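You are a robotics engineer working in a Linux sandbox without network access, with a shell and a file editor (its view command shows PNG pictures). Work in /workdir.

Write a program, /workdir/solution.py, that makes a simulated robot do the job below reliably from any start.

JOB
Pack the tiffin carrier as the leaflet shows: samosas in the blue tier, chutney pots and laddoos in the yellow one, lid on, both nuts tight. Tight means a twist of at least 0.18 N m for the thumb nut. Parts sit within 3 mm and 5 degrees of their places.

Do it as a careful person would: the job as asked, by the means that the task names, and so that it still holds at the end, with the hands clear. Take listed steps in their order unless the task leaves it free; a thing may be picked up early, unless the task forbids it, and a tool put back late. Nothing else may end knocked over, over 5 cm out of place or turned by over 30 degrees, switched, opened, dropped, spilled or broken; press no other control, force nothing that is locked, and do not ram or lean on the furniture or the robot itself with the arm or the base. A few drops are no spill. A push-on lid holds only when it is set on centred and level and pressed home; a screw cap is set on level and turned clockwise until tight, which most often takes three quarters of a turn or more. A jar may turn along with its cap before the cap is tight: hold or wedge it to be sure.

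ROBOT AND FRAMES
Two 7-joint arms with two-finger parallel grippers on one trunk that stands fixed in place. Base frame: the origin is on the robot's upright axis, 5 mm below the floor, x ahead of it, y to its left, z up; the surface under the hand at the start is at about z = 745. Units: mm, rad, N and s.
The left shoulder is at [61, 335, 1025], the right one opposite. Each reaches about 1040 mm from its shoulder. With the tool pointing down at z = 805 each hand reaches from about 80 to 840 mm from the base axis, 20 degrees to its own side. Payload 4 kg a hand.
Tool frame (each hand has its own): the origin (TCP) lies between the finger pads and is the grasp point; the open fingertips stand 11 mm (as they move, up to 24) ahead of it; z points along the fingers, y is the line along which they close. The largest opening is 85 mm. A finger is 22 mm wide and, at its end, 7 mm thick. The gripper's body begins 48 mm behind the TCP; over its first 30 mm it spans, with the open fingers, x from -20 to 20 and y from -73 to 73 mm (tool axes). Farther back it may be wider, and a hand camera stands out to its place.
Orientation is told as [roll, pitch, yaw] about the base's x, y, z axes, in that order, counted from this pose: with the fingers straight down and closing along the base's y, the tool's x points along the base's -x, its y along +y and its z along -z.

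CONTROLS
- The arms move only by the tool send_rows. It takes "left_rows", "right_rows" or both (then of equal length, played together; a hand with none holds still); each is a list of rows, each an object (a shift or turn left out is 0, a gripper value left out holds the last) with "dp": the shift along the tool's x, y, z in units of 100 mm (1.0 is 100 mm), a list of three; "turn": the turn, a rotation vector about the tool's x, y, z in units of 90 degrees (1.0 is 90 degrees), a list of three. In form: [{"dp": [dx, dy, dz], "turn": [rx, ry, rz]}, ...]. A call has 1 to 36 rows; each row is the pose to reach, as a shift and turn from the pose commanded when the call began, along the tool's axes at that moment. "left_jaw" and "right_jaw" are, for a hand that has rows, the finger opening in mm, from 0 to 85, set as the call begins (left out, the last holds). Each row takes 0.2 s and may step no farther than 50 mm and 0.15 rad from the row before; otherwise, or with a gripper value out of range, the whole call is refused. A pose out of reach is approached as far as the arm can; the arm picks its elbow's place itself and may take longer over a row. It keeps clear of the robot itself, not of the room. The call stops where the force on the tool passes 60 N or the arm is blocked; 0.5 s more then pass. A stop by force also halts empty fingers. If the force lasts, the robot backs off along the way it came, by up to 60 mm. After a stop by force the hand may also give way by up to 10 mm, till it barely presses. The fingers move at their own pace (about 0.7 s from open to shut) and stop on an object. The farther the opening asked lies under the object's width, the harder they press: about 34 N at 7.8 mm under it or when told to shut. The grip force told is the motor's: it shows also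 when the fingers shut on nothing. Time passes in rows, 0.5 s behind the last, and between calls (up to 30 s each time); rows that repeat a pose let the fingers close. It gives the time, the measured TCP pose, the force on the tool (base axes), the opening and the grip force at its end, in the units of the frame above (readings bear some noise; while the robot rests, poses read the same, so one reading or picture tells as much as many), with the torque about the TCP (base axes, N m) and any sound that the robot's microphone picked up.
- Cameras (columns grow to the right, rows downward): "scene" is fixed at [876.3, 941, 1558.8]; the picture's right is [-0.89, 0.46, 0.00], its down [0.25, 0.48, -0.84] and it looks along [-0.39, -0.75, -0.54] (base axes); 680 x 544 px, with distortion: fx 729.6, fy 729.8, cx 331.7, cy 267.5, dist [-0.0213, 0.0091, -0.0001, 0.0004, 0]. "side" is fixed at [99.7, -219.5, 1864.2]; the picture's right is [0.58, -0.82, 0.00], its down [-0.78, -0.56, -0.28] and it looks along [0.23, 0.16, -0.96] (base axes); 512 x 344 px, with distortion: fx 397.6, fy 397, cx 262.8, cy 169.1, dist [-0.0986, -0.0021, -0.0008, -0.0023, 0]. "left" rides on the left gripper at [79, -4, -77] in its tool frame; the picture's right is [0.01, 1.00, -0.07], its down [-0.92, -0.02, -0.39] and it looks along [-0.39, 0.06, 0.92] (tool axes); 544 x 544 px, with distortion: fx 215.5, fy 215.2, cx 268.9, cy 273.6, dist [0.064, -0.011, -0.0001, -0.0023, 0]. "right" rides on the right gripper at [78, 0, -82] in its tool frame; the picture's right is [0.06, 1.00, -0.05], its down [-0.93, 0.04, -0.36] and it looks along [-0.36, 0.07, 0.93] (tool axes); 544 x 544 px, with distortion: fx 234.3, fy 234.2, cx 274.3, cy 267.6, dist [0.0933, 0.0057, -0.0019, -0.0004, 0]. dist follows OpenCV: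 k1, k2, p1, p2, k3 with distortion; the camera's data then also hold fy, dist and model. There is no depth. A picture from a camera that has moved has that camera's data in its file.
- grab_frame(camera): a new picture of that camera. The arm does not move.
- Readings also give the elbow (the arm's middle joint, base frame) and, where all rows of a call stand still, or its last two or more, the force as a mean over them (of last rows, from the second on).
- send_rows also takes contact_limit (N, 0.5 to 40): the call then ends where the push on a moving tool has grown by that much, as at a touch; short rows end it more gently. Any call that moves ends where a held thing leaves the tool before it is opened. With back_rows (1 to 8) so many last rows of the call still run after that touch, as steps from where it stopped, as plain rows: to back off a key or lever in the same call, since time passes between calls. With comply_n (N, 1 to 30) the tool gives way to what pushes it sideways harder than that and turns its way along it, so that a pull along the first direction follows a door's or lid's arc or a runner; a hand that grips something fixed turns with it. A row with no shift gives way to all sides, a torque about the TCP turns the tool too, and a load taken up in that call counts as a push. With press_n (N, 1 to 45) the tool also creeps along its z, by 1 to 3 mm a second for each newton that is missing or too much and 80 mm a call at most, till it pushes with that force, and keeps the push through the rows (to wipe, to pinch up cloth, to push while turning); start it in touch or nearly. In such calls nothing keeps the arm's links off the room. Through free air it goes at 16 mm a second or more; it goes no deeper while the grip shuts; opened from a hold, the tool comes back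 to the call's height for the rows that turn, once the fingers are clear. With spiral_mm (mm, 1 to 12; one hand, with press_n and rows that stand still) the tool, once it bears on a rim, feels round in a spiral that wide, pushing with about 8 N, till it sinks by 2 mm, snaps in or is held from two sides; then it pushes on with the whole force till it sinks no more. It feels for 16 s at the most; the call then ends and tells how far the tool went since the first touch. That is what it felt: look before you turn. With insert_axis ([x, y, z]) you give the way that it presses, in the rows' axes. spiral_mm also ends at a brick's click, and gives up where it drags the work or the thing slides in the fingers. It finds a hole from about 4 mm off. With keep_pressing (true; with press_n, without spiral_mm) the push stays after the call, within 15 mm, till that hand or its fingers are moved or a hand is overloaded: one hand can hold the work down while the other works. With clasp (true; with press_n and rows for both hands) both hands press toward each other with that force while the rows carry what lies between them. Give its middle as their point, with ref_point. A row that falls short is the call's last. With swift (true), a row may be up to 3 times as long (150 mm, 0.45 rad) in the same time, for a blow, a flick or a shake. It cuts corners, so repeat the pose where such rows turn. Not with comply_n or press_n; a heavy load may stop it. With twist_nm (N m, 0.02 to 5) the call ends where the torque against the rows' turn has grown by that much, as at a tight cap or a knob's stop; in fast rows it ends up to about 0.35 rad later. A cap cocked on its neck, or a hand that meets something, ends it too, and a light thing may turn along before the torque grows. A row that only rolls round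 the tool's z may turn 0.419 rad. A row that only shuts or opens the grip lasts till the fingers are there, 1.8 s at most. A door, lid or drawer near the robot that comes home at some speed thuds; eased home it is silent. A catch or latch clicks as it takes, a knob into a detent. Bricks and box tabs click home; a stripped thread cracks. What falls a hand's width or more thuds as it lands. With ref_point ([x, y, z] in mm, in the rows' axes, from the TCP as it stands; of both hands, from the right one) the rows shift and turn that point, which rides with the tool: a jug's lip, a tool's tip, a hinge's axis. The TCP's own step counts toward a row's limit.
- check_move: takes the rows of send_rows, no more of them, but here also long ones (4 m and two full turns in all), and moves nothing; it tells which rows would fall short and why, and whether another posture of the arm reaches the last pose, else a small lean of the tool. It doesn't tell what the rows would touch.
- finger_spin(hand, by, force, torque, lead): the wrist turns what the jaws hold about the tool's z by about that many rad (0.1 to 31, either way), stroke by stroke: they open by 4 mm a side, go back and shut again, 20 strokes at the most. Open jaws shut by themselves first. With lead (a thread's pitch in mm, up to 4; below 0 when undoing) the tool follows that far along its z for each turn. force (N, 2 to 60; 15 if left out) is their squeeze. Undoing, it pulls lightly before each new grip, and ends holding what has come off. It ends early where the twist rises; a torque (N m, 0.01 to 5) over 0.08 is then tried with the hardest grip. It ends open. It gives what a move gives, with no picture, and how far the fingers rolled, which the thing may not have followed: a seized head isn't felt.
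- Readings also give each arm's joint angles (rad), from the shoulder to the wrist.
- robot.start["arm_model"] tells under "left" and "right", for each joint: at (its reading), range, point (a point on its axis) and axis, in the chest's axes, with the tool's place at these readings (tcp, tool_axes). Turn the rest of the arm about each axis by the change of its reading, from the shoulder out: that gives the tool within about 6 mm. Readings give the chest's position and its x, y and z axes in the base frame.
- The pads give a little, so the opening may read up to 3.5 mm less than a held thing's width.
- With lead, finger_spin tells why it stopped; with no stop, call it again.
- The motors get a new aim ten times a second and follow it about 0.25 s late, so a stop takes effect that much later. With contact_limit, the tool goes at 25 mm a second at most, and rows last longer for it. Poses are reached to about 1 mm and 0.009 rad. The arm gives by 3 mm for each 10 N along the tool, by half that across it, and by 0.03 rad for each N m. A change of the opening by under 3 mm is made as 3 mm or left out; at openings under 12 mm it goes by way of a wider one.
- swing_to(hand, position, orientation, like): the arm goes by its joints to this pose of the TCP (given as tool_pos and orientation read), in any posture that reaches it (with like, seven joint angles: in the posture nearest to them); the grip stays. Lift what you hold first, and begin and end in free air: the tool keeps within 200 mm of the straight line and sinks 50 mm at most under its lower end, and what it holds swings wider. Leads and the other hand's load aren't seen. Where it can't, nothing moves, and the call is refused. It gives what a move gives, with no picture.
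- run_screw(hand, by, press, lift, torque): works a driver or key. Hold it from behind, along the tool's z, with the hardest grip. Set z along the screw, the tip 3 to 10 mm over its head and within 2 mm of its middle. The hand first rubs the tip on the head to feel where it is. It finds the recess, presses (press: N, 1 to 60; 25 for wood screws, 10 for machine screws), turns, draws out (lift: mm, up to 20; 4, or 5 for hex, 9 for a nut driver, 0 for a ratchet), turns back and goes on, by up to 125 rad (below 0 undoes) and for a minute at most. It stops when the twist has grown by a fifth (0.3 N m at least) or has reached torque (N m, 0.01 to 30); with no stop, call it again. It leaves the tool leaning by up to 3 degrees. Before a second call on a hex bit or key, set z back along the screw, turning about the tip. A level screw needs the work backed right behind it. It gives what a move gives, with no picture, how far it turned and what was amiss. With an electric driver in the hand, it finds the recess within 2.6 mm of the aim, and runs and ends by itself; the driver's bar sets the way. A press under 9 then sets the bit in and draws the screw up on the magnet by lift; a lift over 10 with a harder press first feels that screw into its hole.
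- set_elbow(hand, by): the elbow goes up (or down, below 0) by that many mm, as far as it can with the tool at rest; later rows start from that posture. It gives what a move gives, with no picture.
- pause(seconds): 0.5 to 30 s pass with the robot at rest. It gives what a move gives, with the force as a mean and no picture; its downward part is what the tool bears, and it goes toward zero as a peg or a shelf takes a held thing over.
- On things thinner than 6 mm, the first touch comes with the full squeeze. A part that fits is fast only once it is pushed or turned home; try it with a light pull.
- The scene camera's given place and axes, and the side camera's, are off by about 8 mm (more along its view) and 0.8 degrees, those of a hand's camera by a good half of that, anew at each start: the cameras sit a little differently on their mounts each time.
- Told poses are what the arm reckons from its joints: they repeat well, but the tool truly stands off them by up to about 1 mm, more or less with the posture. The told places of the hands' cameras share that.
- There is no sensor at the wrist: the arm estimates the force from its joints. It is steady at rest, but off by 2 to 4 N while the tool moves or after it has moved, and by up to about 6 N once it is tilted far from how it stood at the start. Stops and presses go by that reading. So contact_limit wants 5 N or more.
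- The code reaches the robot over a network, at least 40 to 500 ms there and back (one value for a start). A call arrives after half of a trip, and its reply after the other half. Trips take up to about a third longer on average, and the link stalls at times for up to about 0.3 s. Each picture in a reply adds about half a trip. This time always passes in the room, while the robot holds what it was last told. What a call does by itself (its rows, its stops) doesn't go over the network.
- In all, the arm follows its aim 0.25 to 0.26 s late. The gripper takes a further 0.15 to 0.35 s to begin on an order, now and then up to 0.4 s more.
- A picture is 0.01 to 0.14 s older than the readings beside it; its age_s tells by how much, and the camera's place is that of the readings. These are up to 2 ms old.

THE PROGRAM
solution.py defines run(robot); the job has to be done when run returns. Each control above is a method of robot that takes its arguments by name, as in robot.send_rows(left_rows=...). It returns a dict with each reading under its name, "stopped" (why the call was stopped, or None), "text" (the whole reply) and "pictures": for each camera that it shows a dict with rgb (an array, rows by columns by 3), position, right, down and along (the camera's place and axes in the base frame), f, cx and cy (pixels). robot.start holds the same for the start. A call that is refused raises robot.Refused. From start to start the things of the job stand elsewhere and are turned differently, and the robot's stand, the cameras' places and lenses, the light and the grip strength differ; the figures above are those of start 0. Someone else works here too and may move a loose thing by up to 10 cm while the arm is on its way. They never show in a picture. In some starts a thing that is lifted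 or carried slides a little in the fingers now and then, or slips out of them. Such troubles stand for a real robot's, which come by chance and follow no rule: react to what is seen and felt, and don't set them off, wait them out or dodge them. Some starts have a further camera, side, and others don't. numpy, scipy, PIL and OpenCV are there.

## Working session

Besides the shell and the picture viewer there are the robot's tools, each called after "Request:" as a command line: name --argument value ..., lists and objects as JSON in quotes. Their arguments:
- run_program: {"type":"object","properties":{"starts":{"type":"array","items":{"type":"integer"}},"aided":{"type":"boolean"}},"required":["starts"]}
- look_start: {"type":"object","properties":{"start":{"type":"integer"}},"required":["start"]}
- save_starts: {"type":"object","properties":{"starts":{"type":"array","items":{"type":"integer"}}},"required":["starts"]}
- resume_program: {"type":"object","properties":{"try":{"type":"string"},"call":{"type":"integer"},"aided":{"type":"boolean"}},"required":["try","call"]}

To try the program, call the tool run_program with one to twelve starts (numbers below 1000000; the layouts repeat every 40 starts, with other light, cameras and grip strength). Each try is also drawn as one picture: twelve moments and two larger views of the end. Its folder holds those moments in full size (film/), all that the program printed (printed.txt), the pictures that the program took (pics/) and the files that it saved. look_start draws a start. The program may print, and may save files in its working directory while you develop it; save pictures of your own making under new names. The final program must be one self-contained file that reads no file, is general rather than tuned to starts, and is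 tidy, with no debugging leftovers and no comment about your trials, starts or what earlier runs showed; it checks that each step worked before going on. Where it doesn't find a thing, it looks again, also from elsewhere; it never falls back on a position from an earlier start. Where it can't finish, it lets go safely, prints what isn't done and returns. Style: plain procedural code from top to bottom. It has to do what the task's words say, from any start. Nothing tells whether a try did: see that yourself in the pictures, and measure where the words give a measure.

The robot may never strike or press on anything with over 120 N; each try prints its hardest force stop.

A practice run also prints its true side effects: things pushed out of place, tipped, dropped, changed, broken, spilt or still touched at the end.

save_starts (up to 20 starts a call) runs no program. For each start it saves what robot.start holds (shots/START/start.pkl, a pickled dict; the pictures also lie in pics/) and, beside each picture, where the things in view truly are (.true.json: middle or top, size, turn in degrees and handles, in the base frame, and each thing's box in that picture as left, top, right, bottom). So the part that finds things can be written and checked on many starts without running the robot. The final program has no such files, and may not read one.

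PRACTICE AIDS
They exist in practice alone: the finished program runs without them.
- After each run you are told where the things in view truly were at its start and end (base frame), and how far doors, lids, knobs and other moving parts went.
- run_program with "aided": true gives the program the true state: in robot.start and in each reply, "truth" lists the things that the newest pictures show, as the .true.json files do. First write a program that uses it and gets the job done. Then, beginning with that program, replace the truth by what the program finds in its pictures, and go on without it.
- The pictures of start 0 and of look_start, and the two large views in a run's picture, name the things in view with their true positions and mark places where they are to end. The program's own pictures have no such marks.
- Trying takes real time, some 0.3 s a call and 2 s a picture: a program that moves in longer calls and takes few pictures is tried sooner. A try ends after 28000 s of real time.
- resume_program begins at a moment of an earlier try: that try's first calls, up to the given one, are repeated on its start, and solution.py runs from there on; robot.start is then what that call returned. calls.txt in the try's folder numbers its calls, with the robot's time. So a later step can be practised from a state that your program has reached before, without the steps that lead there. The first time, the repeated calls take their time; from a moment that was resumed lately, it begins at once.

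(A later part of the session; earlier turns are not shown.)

```bash
cd /workdir && wc -l src/*.py && cat src/f_job.py
```

```text
    74 src/a_head.py
   164 src/b_shapes.py
   449 src/c_vision.py
   372 src/d_motion.py
   241 src/e_plan.py
   586 src/f_job.py
   128 src/g_nuts.py
    58 src/h_run.py
   109 src/z_debug.py
  2181 total


# ---------------------------------------------------------------- taking and setting down

TWO_VIEWS = ((0.1, -0.28), (0.1, 0.28))


def holds(hand, grip):
    """Whether the thing is in the hand: a firm grip is felt, a light one is checked in a picture."""
    if grip.name not in DELICATE:
        return squeeze(hand) > 3 and max(1.5, grip.width - 6) < opening(hand) < grip.width + 6
    fit_in_hand(hand, [picture(hand)])
    return state.held.score > 0.4


def mean_squeeze(hand, count):
    forces = []
    for _ in range(count):
        send(hand, [state.aim[hand]])
        forces.append(squeeze(hand))
    return np.mean(forces)


def close_lightly(hand, jaw, stroke=3.4):
    """Closes to an opening by about the shortest stroke that the jaws make. Gives their force."""
    set_jaw(hand, jaw + stroke)
    set_jaw(hand, jaw)
    return mean_squeeze(hand, 4)


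def lift_gently(hand, width):
    """Closes farther and farther till a delicate thing stays gripped just off the ground. Gives the pose of closing.

    Asked for a millimetre less than a thing's width, the jaws would crush it. They land up to half a millimetre off
    what is asked, so an opening at which they touch is tried, with changing strokes, till they land on its tight side.
    """
    needed = 0.45
    for jaw in width - np.arange(0.25, 2, 0.15):
        forces, slips = [], 0
        while not forces or (np.mean(forces) > 0.15 and len(forces) < 16 and slips < 2):
            forces.append(close_lightly(hand, jaw, 3.4 + 0.6 * (len(forces) // 3 % 2)))
            if forces[-1] > np.clip(0.45 + opening(hand) - jaw, 0.25, 0.9):
                pose = measured(hand)
                move_by(hand, 6 * UP, step=6)
                if mean_squeeze(hand, 7) > needed:
                    return pose
                move_by(hand, -6 * UP, step=2)
                if forces[-1] > 1.3:
                    return None
                needed, slips = max(needed - 0.04, 0.27), slips + 1
    return None


def close_on(hand, grip):
    """Shuts the jaws, as hard as the thing bears. Gives the tool's pose in which they met it, or None."""
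    if grip.name in DELICATE:
        return lift_gently(hand, grip.width)
    set_jaw(hand, grip.width - 4 if grip.name == "nut" else 0)
    return measured(hand) if holds(hand, grip) else None


def pick_up(thing, way):
    """Looks at a thing once more and takes it. Tells whether it is in the hand."""
    hand, grip = way.hand, way.grip
    lever, axes = grip.p - middle(thing), thing.R
    view = straightened(grip.R)
    sides = sorted((-0.42, 0.42), key=lambda s: abs(apart(view_place(thing.p, view, 0.05, s), SHOULDER[hand]) - 450))
    slopes = [(0.1, 0.6 * s) for s in sides] if thing.kind in LARGE else [(0.05, sides[0])]
    pics = pictures_of(hand, middle(thing), slopes, view)
    above = grip.p - grip.R[:, 2] * (75 if thing.kind == "frame" else 55)
    if not travel(hand, above, grip.R, grip.take):
        return False
    pics.append(picture(hand))
    if not locate(thing, pics) or agreement(thing, pics[-1:], 2) < 0.4:
        if not locate(thing, pics[-1:]) and not locate(thing, look_round(hand, thing.p)):
            forget(thing)
        return False
    check_neighbours(thing, pics)
    thing.packed = in_place(thing)
    turn = rotation_vector(thing.R @ axes.T) if SHAPES[thing.kind].period else axes @ lean_of(thing.R[:, 2] @ axes)
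    p, R = middle(thing) + rotation(turn) @ lever, rotation(turn) @ grip.R
    moved = norm(p - grip.p) > 6 or norm(turn) > (0.09 if SHAPES[thing.kind].period else 0.25)
    cramped = clearance(p, R, grip.width, grip.take, obstacles(thing, p)) < -1
    if thing.packed or moved or cramped or wrist_bend(hand, p, R) == np.inf:
        return False
    move(hand, p - 32 * R[:, 2], R)
    if move(hand, p, step=3.5, contact_limit=6):
        blocked = norm(measured(hand)[0] - p) > 4
        move_by(hand, -R[:, 2] * (40 if blocked else 1.5))
        if blocked:
            return False
    closed = close_on(hand, grip)
    if closed is not None:
        offset = (p - closed[0]) @ closed[1] * [0 if grip.name == "cross" else 1, 0, 1]
        state.held, state.in_hand = thing, ((thing.p - p) @ R + offset, R.T @ thing.R)
        ground = make_thing("board", np.r_[thing.p[:2], lowest(thing)], spin(bearing(thing.R[:, 0])))
        way.origin = make_place(ground, (0, 0, 0))
        if tilt(thing) < 0.05 and lowest(thing) < state.board + 3:
            state.vacated = [make_place(ground, (0, 0, 0), yaw=0.0)] if thing.kind in LARGE else []
        levelling = -lean_of(thing.R[:, 2]) * (thing.kind in LARGE and tilt(thing) < 0.2)
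        move(hand, state.aim[hand][0] + 30 * UP, rotation(levelling) @ state.aim[hand][1], step=8)
        return still_held(hand, grip)
    set_jaw(hand, grip.take)
    move_by(hand, -R[:, 2] * 40)
    return False


def look_round(hand, p):
    """Wide pictures of the surroundings of a place."""
    pics = []
    for amount in (1.5, 3.0, 4.5):
        outward = (p - SHOULDER[hand]) * [1, 1, 0]
        q = SHOULDER[hand] + outward * np.clip(norm(outward), 320, 620) / norm(outward)
        q[2] = cruise_height() + 50
        if travel(hand, q, wound(hand, q, amount)):
            pics.append(picture(hand))
    return pics


def still_held(hand, grip):
    """Whether the thing is still in the hand. If it has slipped out, looks for it below.

    Food may not stand out from what lies behind it, so it gets a second look with the wrist turned.
    """
    thing = state.held
    p, R = follow_hand(hand)
    if holds(hand, grip):
        return True
    above = np.r_[p[:2], max(p[2], cruise_height())]
    if grip.name in DELICATE:
        travel(hand, above, spin(1.4 * SIDE[hand] * np.sign(2.9 - winding(hand, p, R))) @ R)
        if holds(hand, grip):
            travel(hand, p, R)
            return True
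    state.held = None
    move(hand, above, jaw=grip.take)
    find_fallen(hand, thing)
    return False


def find_fallen(hand, thing):
    """Looks round the place where a thing was lost, on the board and on the carrier; forgets it if it isn't there."""
    state.fallen.add(thing.kind)
    pics = look_round(hand, thing.p)
    for height in LEVELS:
        thing.p[2] = state.board + height
        if locate(thing, pics):
            thing.packed = in_place(thing)
            return
    forget(thing)
    detect_leaning(thing.kind, pics)


def fit_in_hand(hand, pics):
    """Measures how the held thing sits in the fingers; the last picture is from the present pose."""
    thing = state.held
    p, R = follow_hand(hand)
    views = [SimpleNamespace(**{**vars(pics[-1]), "image": pic.image}) for pic in pics]
    steady, slid = (make_thing(thing.kind, thing.p, thing.R) for _ in range(2))
    fit([steady], views, (2.5, 1.5, 1, 1), shift=(1, 1, 0.1), turning=0.02,
        tipping=0.02 if thing.kind in LARGE else 1e-4)
    fit([slid], views, (10, 7, 4, 2.5, 1.5, 1), shift=(5, 5, 1), turning=0.1,
        tipping=1e-4 if thing.kind == "laddoo" else 0.03)
    steady.score, slid.score = (agreement(t, views, 0.8) for t in (steady, slid))
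    best = slid if slid.score > max(steady.score + 0.15, 0.55) else steady
    thing.p, thing.R, thing.score = best.p, best.R, best.score
    state.in_hand = (thing.p - p) @ R, R.T @ thing.R


def follow_hand(hand):
    """Updates the held thing's pose from the tool's, which it gives."""
    p, R = measured(hand)
    state.held.p, state.held.R = p + R @ state.in_hand[0], R @ state.in_hand[1]
    return p, R


def tool_at_place(way):
    """The tool's pose that has the held thing in its place."""
    offset, axes = state.in_hand
    place, R = way.place, way.R
    lean = lean_of(R @ axes[:, 2])
    if norm(lean) < 0.4:
        R = rotation(-lean) @ R
    if place.yaw is not None:
        turn = bearing(place.anchor.R[:, 0]) + place.yaw - bearing(R @ axes[:, 0])
        R = spin(wrap(turn, SHAPES[state.held.kind].period)) @ R
    placed = make_thing(state.held.kind, at(place.anchor, place.local), R @ axes)
    return placed.p - R @ offset + (placed.p[2] - lowest(placed)) * UP, R


def let_go(hand, grip):
    _, R = follow_hand(hand)
    state.held = None
    set_jaw(hand, grip.release)
    move_by(hand, -R[:, 2] * 24, step=8)


def lower_to_rest(hand):
    """Lowers the held thing where it is, until something bears it."""
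    follow_hand(hand)
    move_by(hand, (state.board - BOARD_THICKNESS - lowest(state.held)) * UP, step=3, contact_limit=5)


def set_down(way):
    """Sets the held thing on the board, or else back where it came from. Tells whether it was held until then."""
    hand, thing = way.hand, state.held
    for attempt in range(4):
        if attempt == 2:
            way.place, way.R = way.origin, way.grip.R
        p, R = tool_at_place(way)
        there = travel(hand, p + 45 * UP, R)
        if not still_held(hand, way.grip):
            return False
        if there:
            fit_in_hand(hand, [picture(hand)])
            p, R = tool_at_place(way)
            if not move(hand, p + 4 * UP, R, step=5, contact_limit=7):
                move(hand, p, step=1, contact_limit=5)
            break
    else:
        lower_to_rest(hand)
    let_go(hand, way.grip)
    if not locate(thing, pictures_of(hand, middle(thing), TWO_VIEWS, straightened(R))):
        find_fallen(hand, thing)
    return True


def height_above(hand, p):
    return measured(hand)[0][2] - p[2]


def feel_in(way, p, R, entry):
    """Lowers a part over the rods, trying round about where it comes to rest on their tips.

    entry is how far above its place it would come to rest then. Tells whether it went in.
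    """
    hand = way.hand
    lever = ROD_SPAN if state.held.kind in LARGE else 0.0
    for attempt in range(14):
        offset = 0.8 * np.sqrt(attempt) * heading(2.4 * attempt)
        twist = 0.006 * (0, 0, 1, -1)[attempt % 4] * (attempt > 5)
        settle(hand, p + offset + (entry + 4) * UP, spin(twist) @ R, lever)
        move_by(hand, -(height_above(hand, p) - entry + 5) * UP, step=1, contact_limit=5)
        if not holds(hand, way.grip):
            return False
        if height_above(hand, p) < entry - 3.2:
            if entry > 12:
                move_by(hand, -(height_above(hand, p) - 4) * UP, step=3, contact_limit=9)
            move_by(hand, -(height_above(hand, p) + 1.5) * UP, step=1, contact_limit=6)
            if height_above(hand, p) < 5.5:
                return True
        move_by(hand, (entry + 5 - height_above(hand, p)) * UP, step=6)
    return False


def put_into_carrier(way):
    """Brings the held thing to its place in the carrier. Tells whether it was let go there."""
    hand, thing = way.hand, state.held
    top = state.stack[-1]
    large = thing.kind in LARGE
    pics = pictures_of(hand, middle(top), [(-0.2, 0)] if large else TWO_VIEWS, way.R)
    if not still_held(hand, way.grip) or not pics:
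        return False
    fit_in_hand(hand, pics)
    blank_out(pics[-1], at(thing, outer_points(thing.kind) * [1.03, 1.03, 1]))
    for pic in pics:
        pic.free = pics[-1].free
    if not (agreement(top, pics, 2, details=False, in_sight=0.05) > 0.4 if large else locate_carrier(pics)):
        state.carrier_lost = True
        return False
    entry = state.scale * {"samosa": 13, "laddoo": 13, "pot": 8.9, "nut": 7.8}.get(
        thing.kind, ROD_TOP - SEAT.get(thing.kind, 0) - EAR_UNDERSIDE.get(thing.kind, 0))
    p, R = tool_at_place(way)
    there = travel(hand, p + (entry + 12) * UP, R)
    if not still_held(hand, way.grip) or not there:
        return False
    p, R = tool_at_place(way)
    if thing.kind in DELICATE:
        p = p + min(drop_height(p, R, way.grip, obstacles(thing, p)), 14) * UP
        settle(hand, p + 11 * UP, R, 20)
        move_by(hand, -height_above(hand, p) * UP, step=1.5, contact_limit=5)
    elif not feel_in(way, p, R, entry):
        still_held(hand, way.grip)
        return False
    let_go(hand, way.grip)
    if thing.kind in SOFT:
        thing.p[2] = at(top, TIER_FLOOR * UP)[2]
    return True


def nudge(thing, way):
    """Slides food that lies in its quarter into its exact place. Tells whether it is there."""
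    hand = way.hand
    if not travel(hand, way.p + 30 * UP, way.R, way.width + 6):
        return False
    if agreement(thing, [picture(hand)], 2) > 0.4:
        settle(hand, way.p + 9 * UP, way.R, 20)
        if not move_by(hand, -height_above(hand, way.p) * UP, step=1.5, contact_limit=5):
            for jaw in way.width - np.arange(0, 8, 0.3):
                force = close_lightly(hand, jaw)
                if force > 0.4 or (force > 0.15 and opening(hand) > jaw + 0.65):
                    break
            for gain in (1.0, 0.8, 0.6):
                move(hand, state.aim[hand][0] + gain * (way.goal[0] - measured(hand)[0]), way.goal[1], step=1)
            set_jaw(hand, opening(hand) + 4)
        move_by(hand, 24 * UP, step=6)
    inspect(hand)
    return thing.packed


def push(thing, way):
    """Pushes food that can't be gripped in its tier towards its place. Tells whether it is there."""
    hand = way.hand
    if not travel(hand, way.p + 35 * UP, way.R, 0):
        return False
    if not move(hand, way.p, step=2, contact_limit=5):
        move_by(hand, way.shift, step=1.5, contact_limit=5)
        move_by(hand, -2 * way.shift / norm(way.shift))
    move_by(hand, 35 * UP, step=6)
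    inspect(hand)
    return thing.packed


def shift_aside(thing, *choices):
    """Moves a thing to a spot on the board, from the first of these lists that allows it. Tells whether it is there."""
    way = next(filter(None, (plan(thing, places) for places in choices)), None)
    return way is not None and pick_up(thing, way) and set_down(way)


# ---------------------------------------------------------------- the steps of the job

LEAFLET = {"blue": "the blue tier on the frame", "samosa": "the samosas in the blue tier",
           "yellow": "the yellow tier on the blue one", "pot": "the chutney pots in the yellow tier",
           "laddoo": "the laddoos in the yellow tier", "lid": "the lid on", "nut": "the nuts on their rods"}


def places_for(kind):
    """Where the leaflet shows such things."""
    if kind in LARGE:
        return [make_place(the("frame"), SEAT[kind] * UP, yaw=0.0)]
    if kind == "nut":
        return [make_place(the("frame"), (side * ROD_SPAN, 0, SEAT["nut"] + 6)) for side in (-1, 1)]
    angles = np.radians({"samosa": (45, 135, 225, 315), "pot": (45, 225), "laddoo": (135, 315)}[kind])
    points = [QUARTER_RADIUS[kind] * heading(a) + TIER_FLOOR * UP for a in angles]
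    if kind == "samosa":
        return [make_place(the("blue"), p, yaw=a) for p, a in zip(points, angles)]
    return [make_place(the("yellow"), p, closing=a + np.pi / 2) for p, a in zip(points, angles)]


def off_place(thing, place):
    return norm(thing.p - at(place.anchor, place.local))


def sits_in(thing, place):
    """Whether a thing is in its place, within the job's limits less a margin for measuring; a nut, on its rod."""
    goal = at(place.anchor, place.local)
    if thing.kind == "nut":
        return apart(middle(thing), goal) < 5 and -14 < lowest(thing) - goal[2] < 6
    turn = 0 if place.yaw is None else wrap(bearing(thing.R[:, 0]) - bearing(place.anchor.R[:, 0]) - place.yaw,
                                            SHAPES[thing.kind].period)
    share = np.clip(0.65 + 0.07 * (thing.tries + thing.packed), 0.72, 1.0)
    high = 2.1 * share if thing.kind == "laddoo" else 3.5
    angle = max(abs(turn), 0.7 * tilt(thing))
    centred = apart(thing.p, goal) < 3 * share ** 1.5
    return centred and -3.5 < thing.p[2] - goal[2] < high and angle < np.radians(5) * share


def in_place(thing):
    """Whether a small thing sits in one of its places on the carrier as it now stands."""
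    due = bool(state.stack) and thing.kind in CONTENTS[state.stack[-1].kind]
    return due and any(sits_in(thing, place) for place in places_for(thing.kind))


def look_at_carrier(hand, R=None):
    """Takes close pictures of the carrier and finds it in them; searches if it is gone. Gives the pictures."""
    for _ in range(3):
        before = state.stack[-1].p
        pics = pictures_of(hand, middle(state.stack[-1]), TWO_VIEWS, R)
        if locate_carrier(pics):
            if apart(before, state.stack[-1].p) < 15:
                state.carrier_lost = False
                return pics
        elif not locate_carrier(look_round(hand, before)):
            locate_carrier(survey("left") + survey("right"))
    return []


def inspect_part(hand, part):
    """Looks whether a tier or the lid sits in its place, and notes it if so."""
    pics = pictures_of(hand, middle(part), TWO_VIEWS)
    if locate(part, pics):
        frame = make_thing("frame", np.r_[part.p[:2], the("frame").p[2]], spin(bearing(part.R[:, 0])))
        on_the_rods = apart(frame.p, the("frame").p) < 8 and abs(frame.R[:, 0] @ the("frame").R[:, 1]) < 0.08
        if on_the_rods and sits_in(part, make_place(frame, SEAT[part.kind] * UP, 0.0)):
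            part.packed, part.R = True, frame.R
            state.stack.append(part)
            locate_carrier(pics)


def inspect(hand, R=None):
    """Looks into the carrier and notes which of the things in view sit in their places. Tells whether it was seen."""
    pics = look_at_carrier(hand, R)
    kinds = CONTENTS[state.stack[-1].kind]
    for thing in [t for t in state.things if t.kind in kinds and apart(t.p, the("frame").p) < 100]:
        if locate(thing, pics):
            thing.packed = in_place(thing)
        elif pics and (not thing.packed or (thing.kind in SOFT and agreement(thing, pics, 2) < 0.3)):
            thing.packed = False
            find_fallen(hand, thing)
    return bool(pics)


def nearest_hand(p):
    return min(HANDS, key=lambda hand: apart(SHOULDER[hand], p))


def check_lie(thing):
    """Looks closely at food that may lie on the wrong face: a laddoo that stands too high, or a pot after a fall."""
    if thing.kind == "laddoo" and (tilt(thing) > 0.05 or not -2.5 < off_floor(thing) < 1.3):
        pics = views_round(thing)
        if locate(thing, pics):
            find_lie(thing, pics)
    if thing.kind == "pot" and "pot" in state.fallen:
        pics = views_round(thing)
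        if locate(thing, pics):
            find_pot_lid(thing, pics)


def open_steps():
    """The kinds of things that are still to be packed, in the leaflet's order."""
    return [kind for kind in LEAFLET if sum(t.packed for t in state.things if t.kind == kind) < COUNT[kind]]


def pack(kind):
    """Packs things of a kind till all are in place or an earlier step needs mending. False if it is stuck."""
    state.setbacks = 0
    dead_ends = []
    for _ in range(4 * COUNT[kind] + 14):
        if state.carrier_lost:
            look_at_carrier(nearest_hand(the("frame").p))
        if open_steps()[:1] != [kind]:
            return True
        loose = [t for t in state.things if t.kind == kind and not t.packed]
        if not loose:
            unseen = missing(kind)
            if not search(kind) and missing(kind) == unseen:
                return False
            continue
        loose.sort(key=lambda t: apart(t.p, the("frame").p))
        thing = loose[state.setbacks // 4 % len(loose)]
        state.setbacks = 0 if advance(thing, dead_ends) else state.setbacks + 1
        if state.setbacks % 4 == 3 and apart(thing.p, the("frame").p) > 100:
            state.doubted.append(thing)
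            forget(thing)
            search(kind)
    return False


def advance(thing, dead_ends):
    """Packs a thing, or else sets it down nearer upright or within better reach. Tells whether that worked."""
    check_lie(thing)
    others = [t for t in state.things if t.kind == thing.kind and t is not thing]
    places = [place for place in places_for(thing.kind) if all(off_place(t, place) > 25 for t in others)]
    distance = apart(thing.p, the("frame").p)
    if in_carrier(thing):
        return mend(thing, places)
    if thing.kind in LARGE and (distance < 140 or tilt(thing) > 0.2):
        if distance < 8:
            inspect_part(nearest_hand(thing.p), thing)
        return thing.packed or shift_aside(thing, free_spots(thing) + state.vacated)
    if tilt(thing) < 0.08:
        way = plan(thing, places)
        if way is not None:
            return carry_in(thing, way)
        dead_ends.append(thing.p)
    goals = [at(place.anchor, place.local) for place in places]
    able = [hand for hand in HANDS if any(hand == nearest_hand(p) or at_hand(hand, p) for p in goals)]
    return shift_aside(thing, free_spots(thing, avoid=dead_ends, hands=able), free_spots(thing, avoid=dead_ends))


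def mend(thing, places):
    """Slides, takes out again or pushes food that lies amiss in its tier. Tells whether that worked."""
    place = min(places, key=lambda place: off_place(thing, place))
    if thing.kind in SOFT and off_place(thing, place) < 14 and tilt(thing) < 0.2 and abs(off_floor(thing)) < 4:
        way = plan_nudge(thing, place)
        if way is not None:
            thing.tries += 1
            return nudge(thing, way)
    way = plan(thing, free_spots(thing))
    if way is None and thing.kind == "laddoo":
        ball = turned(thing, -lean_of(thing.R[:, 2]))
        thing.p, thing.R = ball.p, ball.R
        way = plan(thing, free_spots(thing))
    if way is not None and state.setbacks % 4 < 3:
        return pick_up(thing, way) and set_down(way)
    way = plan_push(thing, place)
    return way is not None and push(thing, way)


def carry_in(thing, way):
    """Takes a thing, puts it into the carrier and checks it there. If it won't go in, sets it down again.

    Before a tier or the lid covers food, that is checked once more.
    """
    if thing.kind in LARGE and not (inspect(way.hand, way.R) and open_steps()[0] == thing.kind):
        return False
    if not pick_up(thing, way):
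        return False
    if put_into_carrier(way):
        thing.tries += 1
        if thing.kind in LARGE:
            inspect_part(way.hand, thing)
        else:
            inspect(way.hand)
    elif state.held is not None:
        way.place, way.R = way.origin, way.grip.R
        set_down(way)
    return thing.packed


def handy(frame, limit):
    """Whether both hands reach all over the frame, and each has a rod on its own side."""
    rods = sorted(at(frame, [(-ROD_SPAN, 0, 0), (ROD_SPAN, 0, 0)]), key=lambda p: -p[1])
    return (stretch(frame.p) < limit and abs(frame.R[0, 0]) < 0.6
            and all(apart(rod, SHOULDER[hand]) < limit + 25 for rod, hand in zip(rods, HANDS)))


def in_the_way(frame):
    """The things that a frame in this pose, with the tiers on it, would touch or nearly touch."""
    edge = at(frame, np.vstack([lathe([(TIER_RADIUS, 0), (45, 0), (15, 0)], sides=24), box((-97, 97), (-9, 9), (0,))]))
    return [t for t in state.things
            if t.kind != "frame" and apart(t.p, frame.p) < 230 and distance_to(t, edge).min() < 10]


def effort_to_reach(goal):
    """A cost for bringing the frame into this pose and clearing the way for it."""
    frame = the("frame")
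    turn = wrap(bearing(goal.R[:, 0]) - bearing(frame.R[:, 0]), np.pi)
    return apart(goal.p, frame.p) + 30 * abs(turn) + sum(500 if t.kind in LARGE else 70 for t in in_the_way(goal))


def set_up_frame():
    """Makes sure that the frame stands where both hands can work on it; moves it no more than it must."""
    state.setbacks = 0
    for _ in range(12):
        if missing("frame") and not search("frame"):
            return False
        frame = the("frame")
        if handy(frame, 655):
            frame.packed = True
            state.stack = [frame]
            return True
        least = np.clip(wrap(bearing(frame.R[:, 0]) - np.pi / 2, np.pi), -0.5, 0.5)
        options = [make_thing("frame", p, spin(np.pi / 2 + a)) for p in board_grid(20) for a in (least, -0.5, 0, 0.5)]
        goal = min((goal for goal in options if handy(goal, 642)), key=effort_to_reach, default=None)
        if goal is None:
            return False
        blockers = in_the_way(goal)
        if blockers:
            thing = blockers[state.setbacks % len(blockers)]
            done = shift_aside(thing, free_spots(thing, [goal]))
        else:
            done = shift_aside(frame, [spot_on_board(goal.p, bearing(goal.R[:, 0]))])
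        state.setbacks = 0 if done else state.setbacks + 1
    return False


def boxed_in(thing):
    """Whether a small thing would be hard to take beside the carrier, as high as that will be when its turn comes."""
    frame = the("frame")
    earlier = list(LEAFLET)[:list(LEAFLET).index(thing.kind)]
    parts = [frame] + [make_thing(kind, at(frame, SEAT[kind] * UP), frame.R) for kind in earlier if kind in LARGE]
    points = np.vstack([at(part, SHAPES[part.kind].surface) for part in parts])
    steep = [grip for grip in grips(thing) if norm(lean_of(-grip.R[:, 2])) < 0.5]
    return not any(clearance(grip.p, grip.R, grip.width, grip.take, points) > 5 and within_reach(hand, grip.p, grip.R)
                   for grip in steep for hand in HANDS)


def make_room():
    """Moves the things away from the frame that the growing carrier would box in."""
    for _ in range(6):
        near = [t for t in state.things if t.kind in SMALL and apart(t.p, the("frame").p) < 200]
        thing = next(filter(boxed_in, near), None)
        if thing is None:
            return
        state.setbacks = 0 if shift_aside(thing, free_spots(thing)) else state.setbacks + 1
```

```bash
cd /workdir && cat src/h_run.py && cat dl.sh && cat mk.sh
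```

```text
# ---------------------------------------------------------------- the job

def do_job():
    """Takes the leaflet's steps in their order, going back to one that has come undone."""
    first_look()
    if not set_up_frame():
        return
    make_room()
    for _ in range(24):
        if not open_steps():
            state.tight = tighten_nuts()
        if not open_steps() or not pack(open_steps()[0]):
            return


def clear_hands():
    """Lowers what a hand may still hold until it rests, lets go and takes the hands away."""
    for hand in HANDS:
        state.aim[hand] = measured(hand)
        if hand not in state.resting:
            if state.held is not None:
                lower_to_rest(hand)
                state.held = None
            set_jaw(hand, opening(hand) + 10)
            move_by(hand, -30 * state.aim[hand][1][:, 2], step=8)
    for hand in HANDS:
        park(hand)


def start_afresh(robot):
    state.robot, state.reading = robot, robot.start
    state.aim = {hand: measured(hand) for hand in HANDS}    # the poses last commanded
    state.resting = set()                                   # the parked hands
    state.white = {}                                        # each camera's colour cast
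    state.correction = {hand: np.zeros((4, 3)) for hand in HANDS}
    state.scale, state.board = 1.02, 750.0                  # rough, until the first look has measured them
    state.things = []
    state.stack = []                                        # the carrier's parts that are in place, from the bottom up
    state.held = state.in_hand = None                       # what a hand holds, and its pose in the tool's axes
    state.doubted = []                                      # sightings of things that couldn't be taken
    state.vacated = []                                      # where the large part taken last came from
    state.fallen = set()                                    # the kinds of things that may lie on another face
    state.setbacks = 0
    state.carrier_lost = state.tight = False
    state.random = np.random.default_rng(0)


def run(robot):
    start_afresh(robot)
    for task in (do_job, clear_hands):
        try:
            task()
        except (robot.Refused, ValueError, LookupError, StopIteration, cv2.error) as error:
            print("The work was broken off:", repr(error))
    to_do = [LEAFLET[kind] for kind in open_steps()] + ["both nuts tight"] * (not state.tight)
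    print("Not done: " + "; ".join(to_do) if to_do else "The tiffin carrier is packed and both nuts are tight.")
#!/bin/sh
./lg.sh $1 ${2:-0} ${3:-9999} 400 | grep -vE 'settle|fit_in_hand|lift_gently|_jaw|contact_limit.*[0-9] *$|look_round|>set_down|>feel_in|>nudge|>push|put_into_carrier|P E.*True|^[a-z]' | sed -e "s/^\([0-9]*\) [0-9]* /\1 /; s/{'contact_limit': \([0-9]*\)}/lim\1/; s/; the commanded.*//; s/\([0-9][0-9]*\)\.[0-9]\?\([] ]\)/\1\2/g" | awk '{k=$1 $3 $NF; if(k!=p || $3!="locate") print; p=k}' | cut -c1-${4:-140}
#!/bin/sh
cd /workdir
if [ "$1" = final ]; then cat src/[a-y]_*.py > solution.py; else cat src/[a-y]_*.py $1 src/z_debug.py > solution.py; fi
python3 -m py_compile solution.py
```

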